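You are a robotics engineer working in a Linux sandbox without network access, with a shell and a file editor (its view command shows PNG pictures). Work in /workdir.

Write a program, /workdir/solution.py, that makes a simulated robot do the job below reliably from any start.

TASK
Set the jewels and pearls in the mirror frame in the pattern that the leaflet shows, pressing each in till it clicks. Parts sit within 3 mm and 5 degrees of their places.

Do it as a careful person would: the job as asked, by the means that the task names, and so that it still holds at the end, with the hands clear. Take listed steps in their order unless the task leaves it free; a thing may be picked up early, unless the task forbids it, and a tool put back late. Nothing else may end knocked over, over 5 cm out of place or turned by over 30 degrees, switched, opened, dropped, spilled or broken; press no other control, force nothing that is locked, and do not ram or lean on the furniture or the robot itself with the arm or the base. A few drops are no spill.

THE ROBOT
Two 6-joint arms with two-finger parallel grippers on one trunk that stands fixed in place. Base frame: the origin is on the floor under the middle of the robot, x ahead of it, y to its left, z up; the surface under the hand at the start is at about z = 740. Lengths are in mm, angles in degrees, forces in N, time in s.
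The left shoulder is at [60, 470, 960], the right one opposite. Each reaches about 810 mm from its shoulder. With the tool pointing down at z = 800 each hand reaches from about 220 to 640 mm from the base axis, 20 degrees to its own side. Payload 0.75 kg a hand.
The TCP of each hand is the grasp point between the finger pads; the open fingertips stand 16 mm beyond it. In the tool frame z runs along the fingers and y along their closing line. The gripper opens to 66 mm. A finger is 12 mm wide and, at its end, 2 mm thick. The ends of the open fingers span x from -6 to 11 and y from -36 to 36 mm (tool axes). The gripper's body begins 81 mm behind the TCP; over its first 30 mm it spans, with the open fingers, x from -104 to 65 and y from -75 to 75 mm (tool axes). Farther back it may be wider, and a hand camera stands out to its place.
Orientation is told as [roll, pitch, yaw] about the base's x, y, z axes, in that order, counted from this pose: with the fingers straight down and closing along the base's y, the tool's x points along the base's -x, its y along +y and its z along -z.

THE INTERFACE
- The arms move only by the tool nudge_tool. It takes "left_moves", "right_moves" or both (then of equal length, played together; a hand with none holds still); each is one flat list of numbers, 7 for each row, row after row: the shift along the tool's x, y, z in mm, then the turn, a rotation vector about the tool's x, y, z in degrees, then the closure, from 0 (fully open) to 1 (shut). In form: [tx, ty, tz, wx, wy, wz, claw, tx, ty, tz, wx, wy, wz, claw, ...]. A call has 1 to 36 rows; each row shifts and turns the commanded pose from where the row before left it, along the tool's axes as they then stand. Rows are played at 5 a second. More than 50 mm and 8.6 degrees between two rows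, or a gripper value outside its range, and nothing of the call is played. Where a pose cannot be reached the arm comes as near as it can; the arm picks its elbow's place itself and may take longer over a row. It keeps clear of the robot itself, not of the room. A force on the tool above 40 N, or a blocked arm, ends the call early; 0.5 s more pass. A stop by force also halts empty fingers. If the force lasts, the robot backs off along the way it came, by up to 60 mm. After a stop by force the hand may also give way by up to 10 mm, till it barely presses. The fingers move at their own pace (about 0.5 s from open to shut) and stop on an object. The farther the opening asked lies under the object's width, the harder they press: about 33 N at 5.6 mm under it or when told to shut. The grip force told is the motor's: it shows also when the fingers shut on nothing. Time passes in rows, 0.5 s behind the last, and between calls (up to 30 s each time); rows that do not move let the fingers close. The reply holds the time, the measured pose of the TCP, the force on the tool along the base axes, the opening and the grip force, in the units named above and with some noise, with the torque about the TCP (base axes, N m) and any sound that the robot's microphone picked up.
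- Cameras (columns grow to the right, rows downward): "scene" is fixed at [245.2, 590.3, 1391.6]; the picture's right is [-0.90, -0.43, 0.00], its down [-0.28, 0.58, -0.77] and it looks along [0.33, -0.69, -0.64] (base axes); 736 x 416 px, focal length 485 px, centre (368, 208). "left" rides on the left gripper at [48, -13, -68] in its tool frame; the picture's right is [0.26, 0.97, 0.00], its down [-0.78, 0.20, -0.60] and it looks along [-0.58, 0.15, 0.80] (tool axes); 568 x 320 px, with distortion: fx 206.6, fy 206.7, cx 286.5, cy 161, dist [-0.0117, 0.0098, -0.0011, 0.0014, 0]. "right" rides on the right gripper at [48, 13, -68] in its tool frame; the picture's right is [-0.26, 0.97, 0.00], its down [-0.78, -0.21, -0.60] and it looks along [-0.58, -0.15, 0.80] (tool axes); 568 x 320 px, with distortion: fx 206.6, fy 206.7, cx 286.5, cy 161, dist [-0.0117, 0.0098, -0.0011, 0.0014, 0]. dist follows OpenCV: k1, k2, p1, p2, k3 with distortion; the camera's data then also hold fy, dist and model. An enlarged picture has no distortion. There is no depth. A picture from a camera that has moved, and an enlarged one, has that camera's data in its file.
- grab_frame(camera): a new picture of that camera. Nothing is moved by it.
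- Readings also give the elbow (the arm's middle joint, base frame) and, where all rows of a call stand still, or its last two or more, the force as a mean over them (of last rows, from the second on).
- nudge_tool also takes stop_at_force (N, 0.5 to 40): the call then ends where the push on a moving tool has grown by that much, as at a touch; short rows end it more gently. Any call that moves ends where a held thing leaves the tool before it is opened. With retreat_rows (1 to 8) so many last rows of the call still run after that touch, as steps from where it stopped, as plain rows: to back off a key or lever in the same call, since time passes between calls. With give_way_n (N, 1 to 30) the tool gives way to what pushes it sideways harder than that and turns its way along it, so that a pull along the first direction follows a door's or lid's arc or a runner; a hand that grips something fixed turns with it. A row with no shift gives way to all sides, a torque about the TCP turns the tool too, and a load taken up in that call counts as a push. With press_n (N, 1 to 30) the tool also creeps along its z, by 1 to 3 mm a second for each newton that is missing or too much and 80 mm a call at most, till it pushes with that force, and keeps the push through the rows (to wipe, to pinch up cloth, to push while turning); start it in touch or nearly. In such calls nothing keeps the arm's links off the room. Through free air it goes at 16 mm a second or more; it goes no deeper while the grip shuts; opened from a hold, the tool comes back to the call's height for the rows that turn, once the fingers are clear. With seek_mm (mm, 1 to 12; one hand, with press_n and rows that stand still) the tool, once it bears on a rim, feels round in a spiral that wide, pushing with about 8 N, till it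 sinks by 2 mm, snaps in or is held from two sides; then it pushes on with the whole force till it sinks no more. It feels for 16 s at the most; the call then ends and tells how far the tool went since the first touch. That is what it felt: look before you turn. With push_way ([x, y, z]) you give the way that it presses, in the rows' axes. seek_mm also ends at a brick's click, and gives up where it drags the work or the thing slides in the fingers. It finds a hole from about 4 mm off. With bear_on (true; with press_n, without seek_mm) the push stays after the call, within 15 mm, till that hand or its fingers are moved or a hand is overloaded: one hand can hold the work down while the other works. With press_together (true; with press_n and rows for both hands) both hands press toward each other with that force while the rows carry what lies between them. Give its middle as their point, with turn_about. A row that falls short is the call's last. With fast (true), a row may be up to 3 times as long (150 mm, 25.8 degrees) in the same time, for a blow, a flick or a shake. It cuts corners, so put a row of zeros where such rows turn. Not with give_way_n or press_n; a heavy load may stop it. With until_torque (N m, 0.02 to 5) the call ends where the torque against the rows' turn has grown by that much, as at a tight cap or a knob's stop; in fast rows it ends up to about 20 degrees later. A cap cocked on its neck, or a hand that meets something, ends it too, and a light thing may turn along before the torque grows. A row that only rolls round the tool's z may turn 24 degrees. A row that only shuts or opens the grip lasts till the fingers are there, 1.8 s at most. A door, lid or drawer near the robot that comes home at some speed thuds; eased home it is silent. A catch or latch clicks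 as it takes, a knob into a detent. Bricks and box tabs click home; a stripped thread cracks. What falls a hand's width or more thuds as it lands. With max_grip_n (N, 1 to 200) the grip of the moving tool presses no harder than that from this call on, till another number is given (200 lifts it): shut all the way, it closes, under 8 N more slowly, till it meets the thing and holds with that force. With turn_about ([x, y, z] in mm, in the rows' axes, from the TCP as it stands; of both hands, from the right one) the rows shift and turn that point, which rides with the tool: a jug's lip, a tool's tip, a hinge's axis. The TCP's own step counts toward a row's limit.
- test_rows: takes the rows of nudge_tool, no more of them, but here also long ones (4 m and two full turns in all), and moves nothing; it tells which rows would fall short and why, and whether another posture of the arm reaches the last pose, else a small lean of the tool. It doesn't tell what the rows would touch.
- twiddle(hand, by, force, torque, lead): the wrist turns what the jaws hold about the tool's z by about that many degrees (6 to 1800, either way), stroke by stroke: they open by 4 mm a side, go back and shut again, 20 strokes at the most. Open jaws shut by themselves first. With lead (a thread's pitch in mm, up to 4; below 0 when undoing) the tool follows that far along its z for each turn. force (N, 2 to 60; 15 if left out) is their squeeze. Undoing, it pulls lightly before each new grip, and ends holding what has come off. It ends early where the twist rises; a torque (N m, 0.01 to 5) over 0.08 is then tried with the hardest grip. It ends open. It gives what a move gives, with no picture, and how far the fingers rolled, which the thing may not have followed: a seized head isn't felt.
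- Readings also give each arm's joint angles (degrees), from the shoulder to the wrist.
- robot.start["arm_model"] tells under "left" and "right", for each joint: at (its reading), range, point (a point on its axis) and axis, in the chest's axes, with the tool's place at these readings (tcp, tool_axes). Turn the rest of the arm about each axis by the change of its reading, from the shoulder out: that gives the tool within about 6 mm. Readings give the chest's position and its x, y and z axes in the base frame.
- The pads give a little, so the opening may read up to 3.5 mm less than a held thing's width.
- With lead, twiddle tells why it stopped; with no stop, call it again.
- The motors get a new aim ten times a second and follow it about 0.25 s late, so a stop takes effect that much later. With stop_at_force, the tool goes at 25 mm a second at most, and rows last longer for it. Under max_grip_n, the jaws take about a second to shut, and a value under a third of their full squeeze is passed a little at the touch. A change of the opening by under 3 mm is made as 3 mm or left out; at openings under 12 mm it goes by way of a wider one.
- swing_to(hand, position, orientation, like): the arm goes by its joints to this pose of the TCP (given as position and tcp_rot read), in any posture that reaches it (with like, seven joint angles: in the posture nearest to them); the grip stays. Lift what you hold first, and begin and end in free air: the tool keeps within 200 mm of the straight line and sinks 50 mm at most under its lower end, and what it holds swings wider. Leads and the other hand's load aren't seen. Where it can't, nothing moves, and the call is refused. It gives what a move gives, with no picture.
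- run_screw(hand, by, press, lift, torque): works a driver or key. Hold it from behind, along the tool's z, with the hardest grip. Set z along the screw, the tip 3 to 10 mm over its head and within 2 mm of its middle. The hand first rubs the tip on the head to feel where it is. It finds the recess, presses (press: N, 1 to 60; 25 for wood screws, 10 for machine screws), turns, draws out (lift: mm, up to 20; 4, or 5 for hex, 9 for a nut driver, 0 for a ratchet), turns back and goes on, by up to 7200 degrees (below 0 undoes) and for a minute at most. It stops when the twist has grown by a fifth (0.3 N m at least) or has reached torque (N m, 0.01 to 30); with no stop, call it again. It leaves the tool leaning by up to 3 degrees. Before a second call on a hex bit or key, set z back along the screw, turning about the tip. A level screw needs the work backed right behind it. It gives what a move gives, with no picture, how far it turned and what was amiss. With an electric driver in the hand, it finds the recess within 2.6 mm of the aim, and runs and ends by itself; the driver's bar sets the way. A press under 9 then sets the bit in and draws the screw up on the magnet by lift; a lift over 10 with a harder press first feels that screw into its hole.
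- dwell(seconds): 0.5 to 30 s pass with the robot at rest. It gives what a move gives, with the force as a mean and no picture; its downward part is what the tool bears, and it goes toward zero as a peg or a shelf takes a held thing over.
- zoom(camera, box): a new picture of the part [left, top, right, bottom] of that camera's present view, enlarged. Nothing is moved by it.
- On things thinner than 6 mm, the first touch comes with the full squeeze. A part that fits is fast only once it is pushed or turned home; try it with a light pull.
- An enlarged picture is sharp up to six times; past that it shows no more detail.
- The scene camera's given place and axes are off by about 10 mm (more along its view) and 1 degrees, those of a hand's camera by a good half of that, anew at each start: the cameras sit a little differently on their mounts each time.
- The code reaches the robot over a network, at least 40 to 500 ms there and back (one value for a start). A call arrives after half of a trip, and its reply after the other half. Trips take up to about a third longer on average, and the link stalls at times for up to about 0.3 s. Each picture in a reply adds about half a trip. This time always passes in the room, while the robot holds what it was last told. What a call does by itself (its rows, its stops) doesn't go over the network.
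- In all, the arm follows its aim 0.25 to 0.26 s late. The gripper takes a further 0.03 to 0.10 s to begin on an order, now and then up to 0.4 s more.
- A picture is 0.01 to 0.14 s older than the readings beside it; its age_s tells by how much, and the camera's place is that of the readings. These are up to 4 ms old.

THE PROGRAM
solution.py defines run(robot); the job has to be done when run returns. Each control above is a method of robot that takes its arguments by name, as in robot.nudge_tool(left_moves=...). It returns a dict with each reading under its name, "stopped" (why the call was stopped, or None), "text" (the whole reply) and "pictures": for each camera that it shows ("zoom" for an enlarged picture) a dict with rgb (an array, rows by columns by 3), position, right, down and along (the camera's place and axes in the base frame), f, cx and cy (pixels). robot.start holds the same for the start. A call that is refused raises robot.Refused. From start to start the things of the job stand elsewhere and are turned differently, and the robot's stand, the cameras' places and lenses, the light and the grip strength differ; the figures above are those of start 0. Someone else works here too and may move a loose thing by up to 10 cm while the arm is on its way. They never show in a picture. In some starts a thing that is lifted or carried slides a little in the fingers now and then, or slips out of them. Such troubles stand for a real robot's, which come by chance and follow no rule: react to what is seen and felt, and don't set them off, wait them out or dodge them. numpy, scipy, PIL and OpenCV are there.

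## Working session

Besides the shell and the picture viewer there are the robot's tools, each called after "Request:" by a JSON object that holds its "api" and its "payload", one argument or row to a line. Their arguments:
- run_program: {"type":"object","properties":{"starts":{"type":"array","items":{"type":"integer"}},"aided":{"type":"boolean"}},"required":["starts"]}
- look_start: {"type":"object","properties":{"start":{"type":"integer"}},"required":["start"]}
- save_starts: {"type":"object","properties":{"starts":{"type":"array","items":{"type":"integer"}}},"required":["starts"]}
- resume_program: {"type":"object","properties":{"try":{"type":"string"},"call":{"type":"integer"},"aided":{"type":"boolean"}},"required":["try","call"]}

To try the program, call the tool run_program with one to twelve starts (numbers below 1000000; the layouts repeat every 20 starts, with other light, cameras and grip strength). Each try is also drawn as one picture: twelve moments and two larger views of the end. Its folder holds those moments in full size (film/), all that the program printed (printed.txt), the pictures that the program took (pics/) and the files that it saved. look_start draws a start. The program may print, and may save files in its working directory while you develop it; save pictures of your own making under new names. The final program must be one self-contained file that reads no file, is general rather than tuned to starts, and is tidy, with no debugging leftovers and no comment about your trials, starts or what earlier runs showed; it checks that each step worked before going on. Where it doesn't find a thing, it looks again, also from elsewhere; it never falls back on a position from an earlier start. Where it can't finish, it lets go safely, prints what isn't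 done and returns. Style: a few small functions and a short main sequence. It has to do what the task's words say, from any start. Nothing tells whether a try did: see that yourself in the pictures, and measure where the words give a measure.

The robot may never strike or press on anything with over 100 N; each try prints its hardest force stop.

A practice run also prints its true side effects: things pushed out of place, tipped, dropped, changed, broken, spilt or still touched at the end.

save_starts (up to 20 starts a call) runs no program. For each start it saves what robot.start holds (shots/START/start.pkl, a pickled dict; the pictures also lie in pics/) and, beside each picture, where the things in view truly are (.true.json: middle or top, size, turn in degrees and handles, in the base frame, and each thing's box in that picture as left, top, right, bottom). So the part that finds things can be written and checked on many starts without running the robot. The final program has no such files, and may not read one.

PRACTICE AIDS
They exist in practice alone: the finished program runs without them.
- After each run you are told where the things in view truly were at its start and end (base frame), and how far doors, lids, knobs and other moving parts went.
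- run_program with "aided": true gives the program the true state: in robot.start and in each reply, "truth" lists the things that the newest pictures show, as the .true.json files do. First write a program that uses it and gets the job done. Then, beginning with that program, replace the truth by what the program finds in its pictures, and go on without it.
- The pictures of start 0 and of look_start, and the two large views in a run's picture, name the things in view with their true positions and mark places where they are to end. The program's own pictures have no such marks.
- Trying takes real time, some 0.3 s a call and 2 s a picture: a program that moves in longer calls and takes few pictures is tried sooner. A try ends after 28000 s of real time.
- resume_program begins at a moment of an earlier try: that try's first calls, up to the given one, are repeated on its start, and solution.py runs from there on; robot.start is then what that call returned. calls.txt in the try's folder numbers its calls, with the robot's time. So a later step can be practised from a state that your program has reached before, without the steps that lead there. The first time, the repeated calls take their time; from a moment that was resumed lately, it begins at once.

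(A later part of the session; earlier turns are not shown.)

```bash
cd /workdir && sed -n 1,420p dev/p2.py
```

```text
# ---------------------------------------------------------------- an arm

def tool_pose(tip, azimuth, tilt):
    """The tool with its fingertips at a point, leaning out by tilt toward the azimuth."""
    R = turn(UP * azimuth) @ turn([0, -tilt, 0]) @ DOWN
    return pose(R, np.asarray(tip, float) - R @ TIP)


def pinch_pose(base, stance, height=GRIP_HEIGHT):
    """The tool with the ends of its fingers centred on the axis of a pose, this high along it."""
    back = (5 - 3.5 * min(1, stance.tilt / 20)) * np.cos(np.radians(stance.tilt))
    local = stance.azimuth - heading(base[:, 0])
    return base @ tool_pose(turn(UP * local) @ [-back, 0, height], local, stance.tilt)


def setting_pose(kind, held, goal, stance):
    """The tool's pose, near the stance's azimuth, that stands the held jewel on the goal."""
    spin = stance.azimuth - heading((goal @ inv(held))[:, 1]) + 90
    spin = 90 * round(spin / 90) if kind in SQUARE else spin
    return goal @ upright((0, 0, 0), spin) @ inv(held)


def zoom(robot, camera, middle, half):
    """An enlarged picture round a place (column, row), half high to each side."""
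    size = np.array(robot.start["pictures"][camera]["rgb"].shape[1::-1])
    half = size / 2 * np.clip(2 * half / size[1], 1 / 6, 1)
    middle = np.clip(middle, half, size - half)
    box = np.round([*(middle - half), *(middle + half)]).astype(int).tolist()
    return robot.zoom(camera=camera, box=box)["pictures"]["zoom"]


class Belief:
    """The sockets that have clicked, and a Kalman filter for the frame's pose and the arms' offsets."""

    def __init__(self):
        self.x, self.P = np.zeros(34), spread(20, 20, 6, 3, *OFFSETS, *OFFSETS)
        self.x[2] = TABLE + RIM_HEIGHT + 7
        self.snapped, self.pops = set(), []

    @property
    def clicked(self):
        return self.snapped.difference(*self.pops)

    @property
    def frame(self):
        return upright(self.x[:3], self.x[3])

    def socket(self, socket, frame=None):
        return (self.frame if frame is None else frame) @ upright((*np.multiply(socket, PITCH), 0))

    def place_frame(self, T):
        self.x[[0, 1, 3]] = T[0, 3], T[1, 3], heading(T[:, 0])

    def doubt_frame(self, mm, degrees):
        self.P[:4, :4] += spread(mm, mm, 0, degrees)

    def learn(self, H, surprise, noise):
        """Takes in a sight of the frame. A great surprise means that it has moved, or else wrong offsets."""
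        def unlikely():
            return surprise @ inv(H @ self.P @ H.T + noise) @ surprise > 25

        if unlikely():
            self.doubt_frame(norm(surprise[:2]) / 2, abs(surprise[5]) / 2)
        if unlikely():
            self.P[4:, 4:] += 0.2 * spread(*OFFSETS, *OFFSETS) * H[:, 4:].any(0)
        gain = self.P @ H.T @ inv(H @ self.P @ H.T + noise)
        self.x, self.P = self.x + gain @ surprise, self.P - gain @ H @ self.P
        self.P[4:, 4:] += 0.001 * spread(*OFFSETS, *OFFSETS)

    def hear(self, sounds, tip):
        """A snap is the jewel at the fingertips going home; a pop is one of the nearest coming out again."""
        for sound in re.findall("snap|pop", sounds):
            nearest = sorted(SOCKETS, key=lambda s: gap(self.socket(s), upright(tip)))
            if sound == "snap":
                self.forget(nearest[0])
                self.snapped.add(nearest[0])
            elif self.snapped:
                self.pops.append([s for s in nearest if s in self.snapped][:3])

    def forget(self, socket):
        """Drops what was heard from a socket: its snap, and one of the pops that it may have made."""
        self.snapped.discard(socket)
        for pop in [pop for pop in self.pops if socket in pop][:1]:
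            self.pops.remove(pop)


class Arm:
    """One arm with its hand camera. Goals are true poses; the soft joints' lag is made up for."""

    def __init__(self, robot, side, belief):
        self.robot, self.side, self.belief = robot, side, belief
        self.sign, self.slot = (1, slice(4, 19)) if side == "left" else (-1, slice(19, 34))
        model, self.joints = robot.start["arm_model"][side], [0, 1, 3, 4, 5, 6]
        self.home = np.array(model["at"])[self.joints]
        self.pivots = np.array(model["point"])[self.joints] + robot.start["chest position"]
        self.axes = unit(np.array(model["axis"])[self.joints])
        self.shoulder, elbow, wrist = self.pivots[[1, 2, 4]]
        self.upper, self.fore = norm(elbow - self.shoulder), norm(wrist - elbow)
        self.hand = norm(np.add(model["tcp"], robot.start["chest position"]) - wrist)
        self.lowest = np.degrees(np.arcsin(unit(elbow - self.shoulder)[2])) + self.home[1] - model["range"][1][1]
        self.update(robot.start)
        self.command, self.opening, self.camera = self.read, OPEN, robot.start["pictures"][side]
        self.mount = inv(self.read) @ camera_pose(self.camera)

    def update(self, reply):
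        rotation = Rotation.from_euler("xyz", reply[f"{self.side}_tcp_rot"], degrees=True).as_matrix()
        self.read = pose(rotation @ DOWN, reply[f"{self.side}_position"])
        self.angles = np.array(reply[f"{self.side}_joint angles"])[self.joints]
        self.width, self.load = reply[f"{self.side}_grip_width"], reply[f"{self.side}_force"][2]
        self.belief.hear(str(reply.get("heard")), self.tip)

    def chain(self, angles):
        """How the tool has moved from its home, and the steps that a degree of each joint gives."""
        T, pivots, axes = np.eye(4), [], []
        for pivot, axis, angle in zip(self.pivots, self.axes, angles - self.home):
            pivots.append(apply(T, pivot))
            axes.append(T[:3, :3] @ axis)
            T = T @ stepped(np.eye(4), np.r_[0, 0, 0, axis * angle], pivot)
        return T, np.hstack([np.radians(np.cross(axes, apply(self.read, TIP) - pivots)), axes]).T

    def predict(self):
        """The tool's true pose, its change with each offset, and the play that no offset explains.

        The offsets: one for each joint, a sag of the three pitching joints, a shift and a turn.
        """
        x, (T, J) = self.belief.x[self.slot], self.chain(self.angles)
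        bend = np.eye(6, 9)
        bend[[1, 2, 4], [6, 7, 8]] = J[2, [1, 2, 4]] / [10, 6, 2]
        true = self.chain(self.angles + bend @ x[:9])[0] @ inv(T) @ self.read
        true = stepped(true, np.r_[x[9:12], true[:3, :3] @ x[12:]], apply(true, TIP))
        H = np.hstack([J @ bend, np.eye(6)])
        H[3:, 12:] = true[:3, :3]
        return true, H, J @ spread(0.1, 0.1, 0.1, 0.3, 0.3, 0.3) @ J.T + spread(0.4, 0.4, 0.4, 0.2, 0.2, 0.2)

    @property
    def true(self):
        return self.predict()[0]

    @property
    def tip(self):
        return apply(self.true, TIP)

    @property
    def holding(self):
        return self.opening == 0 and self.width > 12

    @property
    def nod(self):
        """The step by which the shoulder alone lifts the fingertips a millimetre."""
        step = self.chain(self.angles)[1][:, 1]
        return step / step[2]

    def miss(self, T):
        """The step by which the tool would pass T if the shoulder alone lowered it, and its height over T."""
        step = difference(T, self.true, TIP)
        return step - step[2] * self.nod, -step[2]

    def outward(self, T):
        return unit((T[:3, 3] - self.shoulder) * [1, 1, 0])

    def slack(self, T):
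        """How much farther the wrist could reach than it has to for T."""
        return self.upper + self.fore - norm(apply(T, -self.hand * UP) - self.shoulder)

    def posture(self, T):
        """For a pose, the degrees that the shoulder has to spare and by which the wrist is bent down."""
        wrist = apply(T, -self.hand * UP) - self.shoulder
        reach = min(norm(wrist), self.upper + self.fore - 1)
        rise = np.arcsin(wrist[2] / reach) + np.arccos(
            (self.upper ** 2 + reach ** 2 - self.fore ** 2) / (2 * self.upper * reach))
        forearm = unit(wrist - self.upper * (np.cos(rise) * unit(wrist * [1, 1, 0]) + np.sin(rise) * UP))
        down = T[2, 2] < forearm[2] * (forearm @ T[:3, 2]) - 0.03
        return np.degrees(rise) - self.lowest, np.degrees(np.arccos(forearm @ T[:3, 2])) * down

    def strain(self, T, pressing=True):
        """0 for an easy pose; it grows near the end of the reach and where the wrist gets straight."""
        spare, bend = self.posture(T)
        if self.slack(T) < (20 if pressing else 14) or spare < (5 if pressing else 2) or bend < 16:
            return np.inf
        return 2 * max(0, 8 - spare) + 0.5 * max(0, 30 - bend) + 10 * max(0, 5 - spare, 10 - self.slack(T) / 2)

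    def route(self, goal, pace):
        """The path to a command. Where the wrist would get straight on the way, the tool is stood up."""
        step = difference(goal, self.command, TIP)
        worst = min((nudged(self.command, k / 10 * step) for k in range(1, 10)), key=lambda T: self.posture(T)[1])
        via = tool_pose(apply(worst, TIP), heading(worst[:, 1]) - 90, max(0, lean(worst @ pose(DOWN)) - 30))
        return [(via, pace)] * int(self.posture(worst)[1] < 12) + [(goal, pace)]

    def play(self, path, rest=0):
        """Moves the command through (pose, mm a row) pairs; True if nothing stopped the arm."""
        rows, claw = [], 1 - self.opening / OPEN
        for goal, pace in path:
            step = difference(goal, self.command, (0, 0, 0))
            count = int(np.ceil(max(1, norm(step[:3]) / pace, norm(step[3:]) / 7)))
            for _ in range(count):
                R = self.command[:3, :3]
                rows.append([*(step[:3] / count) @ R, *(step[3:] / count) @ R, claw])
                self.command = stepped(self.command, step / count, self.command[:3, 3])
        rows += [[0, 0, 0, 0, 0, 0, claw]] * rest
        for first in range(0, len(rows), 36):
            reply = self.robot.nudge_tool(**{f"{self.side}_moves": np.ravel(rows[first:first + 36]).tolist()})
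            self.update(reply)
            trace(self, reply)  #D
            if reply["stopped"] or "out of reach" in reply["text"]:
                self.command = self.read
                return False
        return True

    def grip(self, opening):
        self.opening = opening
        self.play([], rest=3)

    def rise(self, z):
        for _ in range(4):
            if self.tip[2] < z:
                self.play([(nudged(self.command, (z + 10 - self.tip[2]) * self.nod), 14)])

    def lower(self, z):
        for _ in range(4):
            if self.tip[2] > z + 1.5:
                self.play([(nudged(self.command, min(-1.5, 0.8 * (z - self.tip[2])) * self.nod), 3)])

    def travel(self, T, height, pace=35):
        """Goes up to the height, across to over T, and stays there."""
        above = shifted(T, max(0, height + 4 - apply(T, TIP)[2]) * UP)
        above = shifted(above, np.clip(self.slack(above) - 25, 0, SAG) * UP)
        self.rise(height)
        start, held = self.command, self.holding
        for attempt in range(4):
            if attempt == 2:
                self.play([(start, pace)])
                self.swing_home()
            goal = nudged(self.read, difference(above, self.true, TIP))
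            if self.play(self.route(goal, pace)) or held != self.holding:
                return
            self.rise(height)
        raise Stuck(f"the {self.side} arm can't get to {apply(T, TIP).round()}")

    def swing_home(self):
        """Takes the arm by its joints out of a posture in which straight moves fail."""
        start = [self.robot.start[f"{self.side}_{name}"] for name in ("position", "tcp_rot", "joint angles")]
        with suppress(self.robot.Refused):
            self.update(self.robot.swing_to(hand=self.side, position=start[0], orientation=start[1], like=start[2]))
            self.command = self.read

    def settle(self, T, height, tolerance, tries=5):
        """Comes to rest this high over T, from the same side each time so that the joints' friction repeats."""
        out = self.outward(T)
        for gain in (1, 0.8, 0.5, 0.4, 0.4)[:tries]:
            goal = nudged(self.command, gain * (difference(T, self.true, TIP) + height * self.nod))
            start = nudged(goal, np.r_[22 * UP - 5 * out + 4 * np.cross(UP, out), goal[:3, :3] @ [1, 0, 1]])
            if not self.play([*self.route(start, 25), (shifted(goal, 8 * UP), 8), (goal, 4)], rest=1):
                return
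            aside, over = self.miss(T)
            if norm(aside[:2]) < tolerance and norm(aside[3:]) < 1.5 and -2.5 < over - height < 5:
                return

    def touch(self, z):
        """Goes down till the tool bears on something near height z."""
        command, top, nod = self.command, self.tip[2], self.nod
        for down in np.arange(2.5, top - z + 10, 2.5):
            if not self.play([(nudged(command, -down * nod), 3)]):
                return Contact(self.command, self.tip[2])
            if down - (top - self.tip[2]) > (3 if self.tip[2] < z + 2.5 else 7):
                break
        return Contact(nudged(command, (self.tip[2] - top) * nod), self.tip[2])

    def loaded(self, T, force, way=-UP):
        """The command for a tool that came down on T to go on along way and to exert this force.

        Each joint is asked for its share of the force, and for its friction where it turns back.
        """
        home, J = self.chain(self.angles)
        before, after = (np.sign(np.linalg.solve(J, np.r_[v, 0, 0, 0])) for v in (-UP, way))
        extra = np.degrees(force @ J[:3]) / STIFFNESS + FRICTION * (after - before)
        return self.chain(self.angles + extra)[0] @ inv(home) @ T

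    def push(self, contact, force):
        """Bears down on what was touched, following it as it sinks; True unless stopped.

        A stretched arm draws inward as it presses, so the push asked of it leans out with the reach.
        """
        sunk = shifted(contact.command, min(0, self.tip[2] - contact.z) * UP)
        reach = (self.tip - self.shoulder) * [1, 1, 0]
        way = np.interp(norm(reach), (540, 700), (0, 0.48)) * unit(reach) - UP
        return self.play([(self.loaded(sunk, force * way), 6)], rest=2)

    def shove(self, contact, shift, down):
        """Drags what the fingertips are hooked in, with just the force it takes; gives how far they took it."""
        start, moved, force = self.tip, np.zeros(3), 3
        for _ in range(30):
            rest = shift - moved
            if rest @ unit(shift) < 2.5 or force > 25:
                break
            way = unit(rest)
            goal = shifted(contact.command, moved + min(norm(rest), 7) * way)
            went = self.play([(self.loaded(goal, force * way - down * UP, way), 8)])
            step = (self.tip - start) * [1, 1, 0] - moved
            if not went or norm(step) > 20:
                break
            moved = moved + step
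            force, down = force + 1.5 * (norm(step) < 3), min(down + 1.5 * (self.tip[2] > start[2] + 1), 12)
        self.play([(shifted(contact.command, (self.tip - start) * [1, 1, 0]), 10)])
        return moved

    def look(self, centre=None, radius=None):
        """A picture of the whole view, or of the surroundings of a point, with the fingers masked."""
        true, size = self.true, np.array(self.camera["rgb"].shape[1::-1])
        middle, half = size / 2, size[1] / 2
        if centre is not None:
            middle = View(self.camera, true @ self.mount).project(centre)
            half = self.camera["f"] * radius / max(apply(inv(true @ self.mount), centre)[2], 30)
        view = View(zoom(self.robot, self.side, middle, half), true @ self.mount)
        view.tool = true  #D
        for sign in (-1, 1):
            view.hide(apply(true, finger_shape(sign, self.width, range(0, 80, 6))))
            view.hide(apply(true, finger_shape(sign, self.width, range(46, 80, 6), 0.42)))
        return view

    def park(self, x=265, height=65, azimuth=-40):
        self.travel(tool_pose((x, self.sign * 330, TABLE + height), self.sign * azimuth, 0), TABLE + min(height, 60))

    def calibrate(self):
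        """Measures where the camera truly sits on the hand. Shadows can mislead, so two views have to agree."""
        found = []
        for place in ((240, 60, 30), (250, 60, -70), (265, 35, -40), (260, 45, -10), (290, 55, -40), (240, 80, 10)):
            self.park(*place)
            view = self.look(apply(self.true, (2, 0, TIP[2])), 38)
            view.free[:], view.T, view.eye = 1, self.mount, self.mount[:3, 3]
            mount = find_mount(view, self.width)
            note("mount", mount if mount is None else mount[:3, 3])  #D
            if mount is not None:
                if any(norm((mount - other)[:3, 3]) < 0.5 for other in found):
                    self.mount = mount
                    return self.park()
                found.append(mount)
        raise Stuck(f"the {self.side} camera doesn't make out its fingertips")


# ---------------------------------------------------------------- the job

class Job:
    def __init__(self, robot):
        self.robot, self.belief = robot, Belief()
        self.arms = [Arm(robot, side, self.belief) for side in ("left", "right")]
        self.active, self.scene_error, self.home, self.origin = None, np.zeros(3), None, None
        self.pattern, self.filled, self.loose, self.misses, self.vacated = {}, set(), [], [], []

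    @property
    def ground(self):
        return self.belief.x[2] - RIM_HEIGHT

    @property
    def safe(self):
        return self.belief.x[2] + CARRY_HEIGHT

    def seated(self, socket):
        return Jewel(self.pattern[socket], shifted(self.belief.socket(socket), -SEAT_DEPTH * UP))

    def empty(self, kind):
        return [s for s in SOCKETS if self.pattern[s] == kind and s not in self.filled]

    def on_frame(self, place, margin=0):
        return abs(apply(inv(self.belief.frame), place)[:2]).max() < HALF_FRAME + margin

    def use(self, arm):
        """Gets the other arm out of the way."""
        if self.active not in (None, arm):
            self.active.park()
        self.active = arm

    # ---- looking

    def scene(self, centre=None, radius=None):
        """The scene camera's picture, or an enlarged part of it round a point."""
        T = shifted(camera_pose(self.robot.start["pictures"]["scene"]), self.scene_error)
        if centre is None:
            return View(self.robot.grab_frame(camera="scene")["pictures"]["scene"], T)
        whole = View(self.robot.start["pictures"]["scene"], T)
        return View(zoom(self.robot, "scene", whole.project(centre), whole.f * radius / norm(centre - whole.eye)), T)

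    def lookouts(self, spots=(None,)):
        """Wide views of the work: the scene camera's of these spots, then each hand's from high up."""
        self.use(None)
        for spot in spots:
            yield self.scene(spot, 210)
        for (x, y, azimuth, tilt), arm in itertools.product(LOOKOUTS, self.arms):
            self.use(arm)
            arm.opening = OPEN
            arm.travel(tool_pose((x, arm.sign * y, TABLE + 150), arm.sign * azimuth, tilt), self.safe)
            yield arm.look()

    def read_leaflet(self):
        for view in self.lookouts():
            for spot in colourful_spots(view):
                pattern = read_pattern(View(zoom(self.robot, self.active.side if self.active else "scene", spot, 65)))
                if pattern:
                    self.pattern = pattern
                    note("pattern", [pattern[s] for s in SOCKETS])  #D
                    return
        raise Stuck("the leaflet's pattern can't be read")

    def locate_frame(self):
        for view in self.lookouts():
            frame = find_frame(view, self.belief.x[2] - SEAT_DEPTH)
            if frame is not None:
                self.belief.place_frame(frame)
                self.belief.doubt_frame(8, 3)
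                return
        raise Stuck("the frame can't be found")

    def see_frame(self, arm, view, guess=None):
        """Fits the rims in a hand's view and learns from it: the frame as it lies by the hand, or None."""
        true, sensitivity, play = arm.predict()
        tip, frame, H = apply(true, TIP), self.belief.frame, np.zeros((6, 34))
        H[:3, :3], H[:, arm.slot] = np.eye(3), -sensitivity
        H[:, 3] = np.r_[np.radians(np.cross(UP, tip - frame[:3, 3])), UP]
        for socket in self.filled:
```

```bash
cd /workdir && sed -n 421,1000p dev/p2.py; cat dev/chk.py
```

```text
            shape = SHAPES[self.pattern[socket]] * [1.04, 1.04, 1] - 0.7 * SEAT_DEPTH * UP
            view.hide(apply(self.belief.socket(socket, guess), shape))
        cov = 2 * (H @ self.belief.P @ H.T + play) + spread(1.5, 1.5, 1, 0.4, 0.4, 0.4)
        found = fit_frame(view, frame if guess is None else guess, tip, cov)
        if found.support < 0.48:
            freer = fit_frame(view, found.pose, tip, spread(6, 6, 6, 4, 4, 4))
            found = freer if freer.support > found.support + 0.03 else found
        surprise = difference(found.pose, frame, apply(inv(frame), tip))
        note("   frame", surprise, "glare", float(glare(view, found.pose)), found.support, picture(view, found.pose))  #D
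        if found.support < np.interp(glare(view, found.pose), (0, 0.25), (0.36, 0.3)):
            return None
        self.belief.learn(H, surprise, play + inv(found.information + 1e-3 * np.eye(6)))
        return arm.true @ inv(true) @ found.pose

    def sight_frame(self, arm):
        """Finds the frame afresh with a hand's camera, from above and then from close by."""
        self.use(arm)
        for attempt, (back, height) in enumerate(((50, 90), (10, 70), (80, 120), (30, 100), (0, 110))):
            if attempt == 3:
                self.locate_frame()
                self.use(arm)
            self.visit(arm, back, height)
            if self.see_frame(arm, arm.look()) is None:
                self.belief.doubt_frame(5, 2)
                view = arm.look()
                guess = find_frame(view, self.belief.x[2] - SEAT_DEPTH)
                if guess is None:
                    continue
                quarters = round((self.belief.x[3] - heading(guess[:, 0])) / 90)
                if self.see_frame(arm, view, guess @ upright(SEAT_DEPTH * UP, 90 * quarters)) is None:
                    continue
            self.visit(arm, 40 - 10 * attempt, CARRY_HEIGHT)
            if self.see_frame(arm, arm.look()) is not None:
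                return
        raise Stuck("the hand's camera doesn't make out the frame")

    def visit(self, arm, back, height):
        """Takes the hand over the frame, on the line from its middle to the shoulder."""
        way = arm.outward(self.belief.frame)
        for tilt, more in sorted(itertools.product(TILTS, (0, 30, 60, 90)), key=sum):
            T = tool_pose(self.belief.x[:3] - (back + more) * way + height * UP, heading(way), tilt)
            if arm.strain(shifted(T, SAG * UP)) < 2:
                return arm.travel(T, self.safe)
        raise Stuck("the frame is out of reach")

    def see_jewel(self, arm, jewel, cov, yaws=(0,), view=None):
        """The jewel as the hand's camera finds it near the given pose, or None."""
        def merit(fitted):
            off_centre = abs(apply(inv(arm.true) @ fitted.pose, 9 * UP)[1])
            return fitted.support - 0.15 * off_centre * arm.holding

        view = view or arm.look(apply(jewel.pose, 9 * UP), 22 + 3 * np.sqrt(cov[0, 0]))
        found = fit_jewel(view, jewel.kind, jewel.pose, cov, yaws)
        if found.support < 0.45:
            freer = fit_jewel(view, jewel.kind, jewel.pose, 9 * cov, yaws)
            found = freer if merit(freer) > merit(found) + 0.08 else found
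        note("   jewel", found.pose[:3, 3], found.step, found.support, "in hand", (inv(arm.true) @ found.pose)[:3, 3], picture(view, None, [(jewel.kind, found.pose)]), truth(self.robot, jewel.kind, arm, False))  #D
        return Jewel(jewel.kind, found.pose) if found.support > 0.2 else None

    def spot(self, view):
        """Brings the list of loose jewels up to date with what a view shows."""
        found = [Jewel(kind, upright(place, self.belief.x[3])) for kind, place in find_jewels(view, self.ground)
                 if view.faces(place) and not self.on_frame(place)]
        found = [j for j in found if not any(same(j, self.seated(s), 35) for s in self.filled)]
        self.loose = found + [j for j in self.loose
                              if not any(same(j, f) for f in found) and not view.shows(j.pose[:3, 3])]
        note("   spot", len(self.loose), [(j.kind[:2], *j.pose[:2, 3].round().astype(int).tolist()) for j in found], picture(view, None))  #D

    def survey(self, kinds):
        """Lists the loose jewels, looking from more places till those that are needed are seen."""
        spots, self.loose = [np.array([530, y, self.ground]) for y in (0, 250, -250)], []
        for count, view in enumerate(self.lookouts(spots), 1):
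            self.spot(view)
            if count >= len(spots) and not any(map(self.lacking, kinds)):
                return

    def lacking(self, kind):
        """Whether fewer jewels of this kind are surely known than it has empty sockets."""
        return sum(j.kind == kind and not self.doubted(j) for j in self.loose) < len(self.empty(kind))

    def doubted(self, jewel):
        """How often a jewel has been tried for in vain at this place."""
        return sum(same(j, jewel, 20) for j in self.misses)

    # ---- planning

    def stances(self, arm, base, opening, square):
        """For each tilt, the best way to pinch at base, clear of the frame and the jewels, and square to it if told."""
        radial, yaw, on_frame = heading(arm.outward(base)), heading(base[:, 0]), self.on_frame(base[:3, 3])
        if square:
            azimuths = radial + (yaw - radial) % 90 - np.array([0, 90])
        else:
            azimuths = radial + np.array([0, -15, 15, -30, 30, -45, 45])
        hand = np.vstack([finger_shape(s, opening, (0, 8, 16, 24)) for s in (-1, 1)]
                         + [[[66, y - arm.sign * 13, -55] for y in (-22, 0, 22)]])
        others = self.loose + [self.seated(s) for s in self.filled]
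        tops = np.array([j.pose[:3, 3] + 21 * UP for j in others if gap(j.pose, base) > 15]
                        + [self.belief.socket(np.multiply(s, 1.08))[:3, 3] - 3 * UP for s in SOCKETS])

        def rate(azimuth, tilt):
            T = pinch_pose(base, Stance(0, azimuth, tilt))
            offsets = apply(T, hand)[:, None] - tops
            room = np.maximum(norm(offsets[..., :2], axis=-1) - 13, offsets[..., 2]).min()
            strain = max(arm.strain(T, on_frame), arm.strain(shifted(T, CARRY_HEIGHT * UP), on_frame))
            twist = abs(azimuth - radial + 2 * arm.sign)
            return Stance(strain + tilt / 2 + tilt ** 2 / 60 + 0.06 * twist + 3 * max(0, 4 - room), azimuth, tilt)

        tilts = TILTS[TILTS <= FRAME_TILT] if on_frame else TILTS
        return [min(rate(azimuth, tilt) for azimuth in azimuths) for tilt in tilts]

    def easiest(self, T, square=False):
        """The stance and arm that bring shut fingertips to T most easily."""
        options = [(min(self.stances(arm, T, 0, square)), arm) for arm in self.arms]
        return min(options, key=lambda option: option[0].cost - 3 * (option[1] is self.active))

    def carry_plan(self, arm, jewel, target):
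        """The cost and the two stances, of equal tilt, to take the jewel and to stand it on the target."""
        square = jewel.kind in SQUARE and any(self.on_frame(T[:3, 3]) for T in (jewel.pose, target))
        pairs = zip(self.stances(arm, jewel.pose, WIDE, square),
                    self.stances(arm, target, LOOSE, square and self.on_frame(target[:3, 3])))
        return min((min(a.cost + b.cost, TOO_FAR), a, b) for a, b in pairs)

    def moves(self, kind):
        """The cheapest pairing of this kind's loose jewels and empty sockets, in the order to do it in."""
        jewels, sockets = [j for j in self.loose if j.kind == kind], self.empty(kind)
        if not jewels:
            return []
        costs = np.array([[[self.carry_plan(arm, j, self.belief.socket(s))[0] for arm in self.arms]
                           for s in sockets] for j in jewels])
        doubts = np.array([[100 * self.doubted(j) + max(0, gap(j.pose, self.belief.frame) - 350)] for j in jewels])
        moves = [Move(costs[j, s].min(), self.arms[costs[j, s].argmin()], jewels[j], sockets[s])
                 for j, s in zip(*linear_sum_assignment(costs.min(2) + doubts))]
        return sorted(moves, key=lambda m: (m.cost == TOO_FAR, m.arm is not self.active, -m.cost))

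    def aside_plan(self, jewel, socket):
        """The cost, place and arm to put a jewel down on the way to its socket, where one has stood before."""
        options = [(TOO_FAR, None, None)]
        for T in self.vacated + [j.pose for j in self.misses]:
            if not self.on_frame(T[:3, 3], 40) and all(gap(T, j.pose) > 45 for j in self.loose):
                onward = min(self.carry_plan(a, Jewel(jewel.kind, T), self.belief.socket(socket))[0] for a in self.arms)
                options += [(self.carry_plan(a, jewel, T)[0] + onward / 5, T, a) for a in self.arms]
        return min(options, key=lambda option: option[0])

    def slide_plan(self, socket, wanted):
        """The cost, shift, stance and arm to slide the frame by a socket without turning it much.

        A socket that leads is drawn the whole way. Any other is moved along its line through the
        frame's middle, and only part of the way if that line points aside.
        """
        hook = self.belief.socket(socket)[:3, 3]
        line = unit(hook - self.belief.x[:3])
        cosine = line @ unit(wanted)
        shift = wanted if cosine > 0.9 else norm(wanted) * cosine ** 5 * line
        stance, arm = max((self.easiest(upright(end, heading(shift)), square=True) for end in (hook, hook + shift)),
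                          key=lambda option: option[0])
        return norm(np.cross(wanted, line)) + 0.2 * stance.cost, socket, shift, stance, arm

    # ---- handling

    def approach(self, arm, jewel, target):
        """Takes the open hand near the jewel and finds it there: the jewel as it stands now, or None."""
        T = pinch_pose(jewel.pose, self.carry_plan(arm, jewel, target)[1])
        arm.opening = WIDE
        arm.travel(shifted(T, (self.safe + 6 - apply(T, TIP)[2]) / T[2, 2] * T[:3, 2]), self.safe)
        self.spot(arm.look())
        jewel = min((j for j in self.loose if same(j, jewel, 35)), key=lambda j: gap(j.pose, jewel.pose), default=jewel)
        self.loose = [j for j in self.loose if not same(j, jewel)]
        askew = 6 if self.on_frame(jewel.pose[:3, 3]) else 0.7
        return self.see_jewel(arm, jewel, spread(4, 4, 2, askew, askew, 8), YAWS[jewel.kind])

    def take(self, arm, jewel, target):
        """Picks the jewel up, to be stood on the target: its pose in the hand and the stance there, or None."""
        jewel = self.approach(arm, jewel, target)
        if jewel is None:
            return None
        cost, stance, setting = self.carry_plan(arm, jewel, target)
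        note("take", jewel.kind, cost, stance, setting)  #D
        if cost == TOO_FAR:
            self.loose.append(jewel)
            return None
        arm.settle(pinch_pose(jewel.pose, stance), 14, 4, tries=1)
        for attempt in range(5):
            jewel = self.see_jewel(arm, jewel, spread(2, 2, 1.5, 0.7, 0.7, 2))
            if jewel is None:
                return None
            T = pinch_pose(jewel.pose, stance)
            miss = difference(T, arm.true, TIP)
            note("   miss", miss)  #D
            if norm(miss[:2]) < 1.6 + 0.3 * attempt and abs(miss[2] + 0.5) < 1.4 + 0.2 * attempt:
                break
            arm.settle(T, 3, 1.2, tries=3)
            arm.lower(apply(T, TIP)[2])
        arm.grip(0)
        if not arm.holding:
            return None
        self.origin = arm.true
        self.vacated.append(upright(jewel.pose[:3, 3]))
        jewel = self.see_jewel(arm, jewel, spread(1.5, 1.5, 1, 0.7, 0.7, 6)) or jewel
        return inv(arm.true) @ jewel.pose, setting

    def aim(self, arm, kind, held, socket, stance):
        """Holds the jewel just over its socket: its pose in the hand and the socket's pose, or None if it's lost."""
        goal, height = self.belief.socket(socket), 12
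        for attempt in range(6):
            tolerance, tries = (0.7, 5) if height < 12 else (4, 1)
            arm.settle(setting_pose(kind, held, goal, stance), height, tolerance, tries)
            if not arm.holding:
                return None
            view = arm.look(apply(arm.true @ held, 5 * UP), 36)
            jewel = self.see_jewel(arm, Jewel(kind, arm.true @ held), spread(0.3, 0.3, 2, 0.7, 0.7, 2), view=view)
            held = inv(arm.true) @ jewel.pose if jewel else held
            frame = self.see_frame_past(arm, kind, held, view if height < 12 else arm.look())
            if frame is None:
                self.belief.doubt_frame(3, 1)
                frame = self.see_frame_past(arm, kind, held, arm.look())
            if frame is None:
                self.sight_frame(arm)
                goal, height = self.belief.socket(socket), 12
                arm.travel(setting_pose(kind, held, goal, stance), self.safe, 25)
                continue
            goal = shifted(self.belief.socket(socket, frame), -CREEP * arm.outward(goal))
            aside, over = arm.miss(setting_pose(kind, held, goal, stance))
            _m = inv(goal) @ arm.true @ held  #D
            note("   foot", _m[:3, 3], np.degrees(_m[:2, 2]), "aside", aside, "grip height", apply(inv(held), TIP))  #D
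            if height < 12 and norm(aside[:2]) < 0.75 + 0.1 * attempt and over < 11:
                return held, goal
            height = 5
        return (held, goal) if height < 12 else None

    def see_frame_past(self, arm, kind, held, view):
        view.hide(apply(arm.true @ held, SHAPES[kind] * 1.05))
        return self.see_frame(arm, view)

    def insert(self, arm, socket, held, stance):
        """Stands the held jewel in its socket, presses it and lets go; False if it didn't get there."""
        kind = self.pattern[socket]
        self.belief.forget(socket)
        arm.travel(setting_pose(kind, held, self.belief.socket(socket), stance), self.safe, 25)
        for _ in range(3):
            arm.rise(self.belief.x[2] + 12)
            aimed = arm.holding and self.aim(arm, kind, held, socket, stance)
            if not aimed:
                return False
            held, goal = aimed
            contact = arm.touch(apply(setting_pose(kind, held, goal, stance), TIP)[2] - 2)
            note("   touched", (inv(goal) @ arm.true @ held)[:3, 3])  #D
            if gap(arm.true @ held, goal) < 3:
                arm.push(contact, 9)
            self.belief.doubt_frame(1.5, 0.6)
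            note("   sunk", (inv(goal) @ arm.true @ held)[:3, 3], truth(self.robot, kind, arm))  #D
            if (inv(goal) @ arm.true @ held)[2, 3] < -1.2 or socket in self.belief.clicked:
                break
            arm.push(contact, 0)
        self.press(arm, contact, socket, 24)
        note("   pressed", socket in self.belief.clicked, truth(self.robot, kind, arm))  #D
        arm.opening = LOOSE
        arm.push(contact, 0)
        arm.rise(self.safe)
        return True

    def press(self, arm, contact, socket, limit):
        """Pushes harder and harder till the socket clicks or the force is at its limit, then eases off."""
        for force in range(16, 46, 4):
            if socket in self.belief.clicked or arm.load > limit or not arm.push(contact, force):
                break
        arm.push(contact, 7)

    def press_home(self, socket):
        """Presses on a jewel that sits in its socket with the shut fingertips."""
        stance, arm = self.easiest(self.belief.socket(socket))
        top = SHAPES[self.pattern[socket]][:, 2].max() - 2
        self.use(arm)
        arm.opening = LOOSE
        arm.travel(pinch_pose(self.belief.socket(socket), stance, top), self.safe)
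        arm.settle(pinch_pose(self.belief.socket(socket), stance, top), 10, 4, tries=1)
        T = pinch_pose(self.belief.socket(socket, self.see_frame(arm, arm.look())), stance, top)
        arm.opening = 0
        arm.settle(T, 5, 1)
        contact = arm.touch(apply(T, TIP)[2])
        self.press(arm, contact, socket, 28)
        note("   pressed home", socket in self.belief.clicked, picture(arm.look(arm.tip, 40), None))  #D
        self.belief.doubt_frame(1.5, 0.6)
        arm.rise(self.safe)

    def let_go(self, arm):
        """Puts down what the hand still holds, opens it and lifts it clear; True if there was something."""
        if arm.holding:
            arm.travel(self.origin, self.safe, 25)
            arm.settle(self.origin, 6, 2, tries=2)
            arm.touch(apply(self.origin, TIP)[2])
        held = arm.holding
        arm.grip(max(arm.width, LOOSE))
        arm.rise(self.safe)
        return held

    def lay_aside(self, jewel, socket):
        """Takes a jewel that lies askew or far out to a better place on its way to the socket; True if it got there."""
        cost, spot, arm = self.aside_plan(jewel, socket)
        note("===== aside", cost, jewel.kind, jewel.pose[:3, 3], spot is not None and spot[:3, 3])  #D
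        for _ in range(3 if cost < TOO_FAR else 0):
            self.use(arm)
            taken = self.take(arm, jewel, spot)
            if taken:
                self.origin = pinch_pose(spot, taken[1])
            if self.let_go(arm):
                self.loose.append(Jewel(jewel.kind, spot))
                self.misses = [j for j in self.misses if gap(j.pose, spot) > 20]
                return True
        self.misses.append(jewel)
        return False

    def secure(self):
        """Presses home what hasn't clicked or has popped out again, and lays aside what won't go home."""
        tries = Counter()
        while self.filled - self.belief.clicked:
            suspects = [s for s in itertools.chain(*self.belief.pops, self.filled - self.belief.clicked)
                        if s in self.filled]
            socket = min(suspects, key=lambda s: tries[s])
            tries[socket] += 1
            if tries[socket] <= 3:
                self.press_home(socket)
            else:
                self.filled.remove(socket)
                self.belief.forget(socket)
                if not self.lay_aside(self.seated(socket), socket):
                    raise Stuck(f"the jewel at {socket} won't go home")

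    def set_jewel(self, arm, jewel, socket):
        """Takes one jewel to its socket and presses it in."""
        self.use(arm)
        note("=====", arm.side, jewel.kind, jewel.pose[:2, 3], socket)  #D
        taken = self.take(arm, jewel, self.belief.socket(socket))
        if taken is None:
            self.misses.append(jewel)
        if taken and self.insert(arm, socket, *taken):
            self.filled.add(socket)
        else:
            note("LOST", truth(self.robot, None, arm), picture(arm.look(), None))  #D
            self.let_go(arm)
        self.secure()
        note("RESULT", socket, socket in self.filled, truth(self.robot, jewel.kind, arm))  #D

    def set_jewels(self, leave=()):
        """Fills the sockets kind by kind, but for those to leave; tries again for jewels that were missed or lost."""
        tries, may_slide = Counter(), bool(leave)
        while kind := next((k for k in STEPS if set(self.empty(k)) - set(leave)), None):
            tries[kind] += 1
            if tries[kind] > 14:
                raise Stuck(f"not every {kind} jewel could be set")
            if self.lacking(kind):
                self.survey([kind])
            moves = [move for move in self.moves(kind) if move.socket not in leave]
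            if not moves:
                self.loose = [j for j in self.loose if j.kind != kind]
            elif moves[-1].cost < TOO_FAR:
                self.set_jewel(*moves[0][1:])
            elif may_slide:
                self.slide_frame(WORK_SPOT, 5)
                may_slide = False
            else:
                self.lay_aside(moves[-1].jewel, moves[-1].socket)

    def slide_frame(self, goal, tolerance):
        """Hooks the shut fingers into an empty socket and slides the frame's middle to the goal."""
        for attempt in range(5):
            wanted = np.r_[goal - self.belief.x[:2], 0]
            note("===== slide", wanted, self.belief.x[:4])  #D
            if norm(wanted) < tolerance:
                return
            _, socket, shift, stance, arm = min(self.slide_plan(s, wanted) for s in SOCKETS if s not in self.filled)
            note("   hook", socket, shift, stance, arm.side)  #D
            self.use(arm)
            arm.opening = LOOSE
            arm.travel(pinch_pose(self.belief.socket(socket), stance), self.safe)
            hook = self.belief.socket(socket, self.see_frame(arm, arm.look()))
            arm.opening = 0
            arm.settle(pinch_pose(hook, stance, -SEAT_DEPTH), 9, 2.5)
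            moved = arm.shove(arm.touch(hook[2, 3] - SEAT_DEPTH), shift + HOOK_PLAY * unit(shift), 6 + attempt)
            self.belief.x[:2] += moved[:2] * (1 - HOOK_PLAY / max(norm(moved), HOOK_PLAY))
            self.belief.doubt_frame(6, 3)
            arm.rise(self.safe)
            arm.opening = LOOSE
            self.sight_frame(arm)
            self.secure()
            tolerance = NEAR_ENOUGH if norm(moved) < HOOK_PLAY and attempt > 0 else tolerance
        if norm(goal - self.belief.x[:2]) > NEAR_ENOUGH:
            raise Stuck("the frame doesn't slide")

    def get_ready(self):
        """Measures the cameras, reads the leaflet and finds the frame."""
        for arm in self.arms:
            arm.calibrate()
        self.read_leaflet()
        self.locate_frame()
        rough = self.belief.frame
        for arm in self.arms:
            self.sight_frame(arm)
        self.scene_error = (self.belief.frame - rough)[:3, 3] * [1, 1, 0]
        self.home = self.belief.x[:2].copy()

    @property
    def displaced(self):
        return self.home is not None and norm(self.home - self.belief.x[:2]) > NEAR_ENOUGH

    def finish(self):
        """Lets go, puts the frame back if it is still out of its place, and takes the hands clear."""
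        with suppress(Stuck, self.robot.Refused):
            if self.active:
                self.let_go(self.active)
            if self.displaced and len(self.filled) < len(SOCKETS):
                self.slide_frame(self.home, 25)
        with suppress(Stuck, self.robot.Refused):
            self.use(None)

    def report(self):
        left = [f"{self.pattern.get(s, 'jewel')} at {s}" for s in SOCKETS if s not in self.belief.clicked]
        left += ["putting the frame back"] * int(self.displaced)
        print(f"Not done: {', '.join(left)}." if left else "Every jewel has clicked in its place.")


def run(robot):
    job = Job(robot)
    try:
        job.get_ready()
        job.slide_frame(WORK_SPOT, 9)
        job.survey(STEPS)
        hooks = sorted(job.empty(STEPS[-1]), key=lambda socket: job.belief.socket(socket)[0, 3])[:2]
        job.set_jewels(leave=hooks)  # the nearest two stay empty, to slide the frame back by
        job.slide_frame(job.home, 25)
        job.set_jewels()
    except (Stuck, robot.Refused) as reason:
        print(f"Stopped: {reason}.")
        note("! Stopped", reason)  #D
    job.finish()
    job.report()
    note("END", sorted(set(SOCKETS) - job.belief.clicked), job.belief.x[:4], truth(robot, None, None), picture(job.scene(job.belief.x[:3], 150), None))  #D
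import sys, numpy as np
K="P W K W P B B W W K K P B W B P".split()
PAT={(2,2):'P',(2,1):'W',(2,0):'K',(2,-1):'W',(2,-2):'P',(-2,2):'P',(-2,1):'B',(-2,0):'W',(-2,-1):'B',(-2,-2):'P'}
for s in (2,-2): PAT.update({(1,s):'B',(0,s):'W',(-1,s):'K'})
for line in sys.stdin:
    if not line.strip(): continue
    n,rest=line.split(':'); v=[[float(x) for x in t.split()] for t in rest.split(';')]
    p=np.array([x[:2] for x in v]); c=p.mean(0)
    best=None
    for yaw in np.arange(-20,20,0.05):
        a=np.radians(yaw); q=(p-c)@np.array([[np.cos(a),-np.sin(a)],[np.sin(a),np.cos(a)]])
        e=np.linalg.norm(q-40*np.round(q/40),axis=1)
        if best is None or (e**2).sum()<best[0]: best=((e**2).sum(),yaw,e,np.round(q/40).astype(int))
    _,yaw,e,g=best
    ok=all(PAT.get(tuple(s))==k for s,k in zip(g,K)) and len({tuple(s) for s in g})==16
    dy=[abs((x[2]-yaw+45)%90-45) for x,k in zip(v,K) if k=='P']
    print(n,'pattern',ok,'max off %.1f mm'%e.max(),'squares %.1f deg'%max(dy),'frame moved %.0f mm, %.1f deg'%(np.linalg.norm(c-[555,-10]),yaw))
```

```bash
cd /workdir && cat dev/m37.py; ls; ls runs 2>/dev/null | tail -20
```

```text
import glob,re,sys,numpy as np
for run in sys.argv[1:]:
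  for d in sorted(glob.glob(f'/workdir/runs/{run}_start*')):
    out=[];cur=None
    for l in open(d+'/out.txt'):
        if l.startswith('===== slide'):
            w=[float(x) for x in re.findall(r'-?\d+\.?\d*',l)[:2]]; cur=dict(w=w,F=[],stop=0,h='');out.append(cur)
        elif l.startswith('   hook'): cur['h']=re.search(r'\(.*?\)',l).group().replace(' ','')+l.split()[-1][0]
        elif l.startswith('.shove'):
            F=[float(x) for x in re.search(r'F \[(.*?)\]',l).group(1).split()]; cur['F'].append(np.linalg.norm(F)); cur['stop']+='limit' in l
    print(d[-7:],' '.join('[%d,%d]'%tuple(c['w'])+(c['h']+'F%d/%d'%(max(c['F']),len(c['F']))+'!'*c['stop'] if c['F'] else ' |') for c in out))
__pycache__
dev
pics
runs
shots
solution.py
start0
tmp
028_start206
028_start207
028_start208
028_start209
028_start210
028_start211
028_start212
028_start213
028_start214
028_start215
028_start216
029_start206
029_start211
029_start214
030_start0
030_start1
030_start2
030_start3
030_start4
030_start5
```

```bash
cd /workdir && python3 dev/m37.py 024 027 030 022
```

```text
tart167 [-66,4](-2,0)rF25/16 [-30,15](-2,1)lF23/11 [0,0] | [67,-5](-2,1)lF35/16 [18,18](-2,-1)rF36/11 [-3,5] |
tart170 [-59,4](-2,0)rF23/12 [-35,12](-2,1)lF23/12 [1,-1] | [62,-4](-2,1)lF28/17 [14,15] |
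tart171 [-66,7](-2,0)rF25/13 [-42,14](-2,1)lF23/13 [0,-4] | [69,-13](-2,1)lF29/20 [-1,11] |
tart172 [-69,13](-2,0)rF24/9 [-54,15](-2,1)lF24/17 [-4,-3] | [67,-15](-2,1)lF33/18 [6,15] |
tart173 [-72,20](-2,1)lF25/22 [-4,-7] | [70,-25](-2,1)lF33/20 [-3,1] |
tart174 [-68,8](-2,0)rF24/10 [-51,13](-2,1)lF24/7 [-37,8](-2,1)lF23/14 [0,-4] | [68,-12](-2,1)lF34/22 [-15,3] |
tart175 [-70,14](-2,0)rF23/15 [-43,21](-2,1)lF22/13 [2,2] | [76,-11](-2,1)lF29/18 [8,20] |
tart176 [-70,9](-2,0)rF25/9 [-54,13](-2,1)lF25/15 [-3,-4] | [67,-13](-2,1)lF34/15 [10,12] |
tart177 [-66,10](-2,0)rF24/11 [-47,12](-2,1)lF24/14 [-1,-4] | [67,-16](-2,1)lF33/17 [4,10] |
tart178 [-68,14](-2,0)rF23/9 [-54,18](-2,1)lF24/17 [2,-6] | [70,-18](-2,1)lF34/21 [-5,10] |
tart179 [-62,16](-2,1)lF25/21 [-2,-5] | [64,-21](-2,1)lF36/17 [0,6] |
tart180 [-70,12](-2,0)rF24/11 [-50,18](-2,1)lF24/17 [-4,0] | [67,-13](-2,1)lF31/18 [0,7] |
tart193 [-73,23](-2,1)lF24/21 [-3,-3] | [74,-27](-2,1)lF34/24 [0,5] |
tart194 [-68,7](-2,0)rF24/12 [-43,12](-2,1)lF22/14 [0,-2] | [69,-7](-2,1)lF35/19 [-9,2] |
tart195 [-68,14](-2,1)lF24/19 [-3,-6] | [66,-20](-2,1)lF29/21 [-3,10] |
tart196 [-72,13](-2,0)rF26/10 [-55,15](-2,1)lF25/18 [0,-5] | [73,-18](-2,1)lF29/19 [-1,14] |
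tart197 [-70,8](-2,0)rF24/10 [-52,13](-2,1)lF24/16 [-1,-4] | [70,-13](-2,1)lF32/18 [0,14] |
tart198 [-65,10](-2,0)rF24/18 [-29,18](-2,1)lF24/12 [-2,1] | [63,-4](-2,1)lF35/16 [20,18](-2,-1)rF32/10 [-2,6] |
tart199 [-63,15](-2,1)lF24/18 [-4,-6] | [64,-18](-2,1)lF32/18 [12,7] |
tart200 [-75,15](-2,0)rF24/7 [-66,17](-2,1)lF24/18 [-2,-8](-1,-2)rF24/4 [1,0] | [78,-12](-2,1)lF31/18 [11,15] |
tart201 [-64,19](-2,1)lF24/18 [-6,-4] | [60,-23](-2,1)lF32/18 [1,3] |
tart202 [-62,14](-2,0)rF22/12 [-41,16](-2,1)lF24/13 [0,-1] | [0,0] | [62,-13](-2,1)lF35/19 [-9,6] |
tart203 [-72,4](-2,0)rF24/13 [-44,12](-2,1)lF23/14 [4,-3] | [77,-7](-2,1)lF29/18 [10,20] |
tart204 [-65,13](-2,0)rF22/9 [-49,18](-2,1)lF25/7 [-34,9](-2,1)lF25/13 [-2,-4] | [65,-13](-2,1)lF32/19 [10,16] |
_start0 [-76,14](-2,0)rF24/12 [-56,22](-2,1)lF24/18 [-2,-2] | [-2,-2] | [77,-15](-2,1)lF32/19 [9,16] |
_start1 [-63,22](-2,1)lF24/18 [-5,-4] | [-5,-4](-2,-2)rF21/3 [-1,-3] | [63,-23](-2,1)lF37/23 [-14,1] |
_start2 [-66,16](-2,0)rF23/9 [-55,17](-2,1)lF25/16 [-2,-3] | [-2,-3] | [66,-19](-2,1)lF29/9 [64,-17](-2,1)lF34/18 [3,10] |
_start3 [-72,4](-2,0)rF24/17 [-37,15](-2,1)lF23/13 [0,-1] | [0,-1] | [74,-4](-2,1)lF32/16 [16,22](-2,-1)rF32/3! [16,20] |
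_start4 [-66,12](-2,0)rF22/18 [-23,18](-2,2)lF21/7 [-4,1] | [-4,1](-2,1)lF23/5 [0,0] | [68,-9](-2,1)lF37/19 [7,17] |
_start5 [-68,10](-2,0)rF23/12 [-42,18](-2,1)lF24/16 [3,-2] | [4,-3](-2,2)lF28/5 [1,0] | [73,-11](-2,1)lF27/17 [5,18] |
tart126 [-65,15](-2,1)lF24/18 [-4,-6] | [62,-22](-2,1)lF32/20 [-3,6] |
tart140 [-71,11](-2,0)rF24/12 [-49,17](-2,1)lF24/16 [-5,-2] | [65,-8](-2,1)lF33/16 [13,16](-2,-1)rF35/8 [0,7] |
tart152 [-71,12](-2,0)rF22/11 [-51,19](-2,1)lF23/16 [-1,-2] | [71,-16](-2,1)lF33/22 [4,13] |
tart153 [-74,22](-2,1)lF25/20 [-3,-6] | [73,-27](-2,1)lF32/23 [0,6] |
tart154 [-66,9](-2,0)rF24/10 [-47,13](-2,1)lF22/15 [-1,-3] | [66,-10](-2,1)lF36/16 [0,10] |
tart155 [-69,11](-2,0)rF24/10 [-48,16](-2,1)lF23/16 [-3,-2] | [69,-12](-2,1)lF31/17 [5,14](-2,-1)rF35/5 [-1,9] |
tart156 [-72,10](-2,0)rF26/12 [-50,15](-2,1)lF25/17 [-1,-3] | [72,-13](-2,1)lF33/19 [-9,6] |
tart157 [-69,9](-2,0)rF24/15 [-36,14](-2,1)lF23/12 [-1,-1] | [70,-13](-2,1)lF32/17 [7,15](-2,-1)rF34/4 [1,10] |
tart158 [-68,11](-2,0)rF24/19 [-12,11](-2,2)lF21/6 [-2,0] | [69,-8](-2,1)lF35/15 [22,18](-2,-1)rF31/11 [-5,4] |
tart159 [-62,18](-2,1)lF22/5 [-56,16](-2,1)lF24/17 [-2,-6] | [61,-22](-2,1)lF33/19 [2,10] |
```

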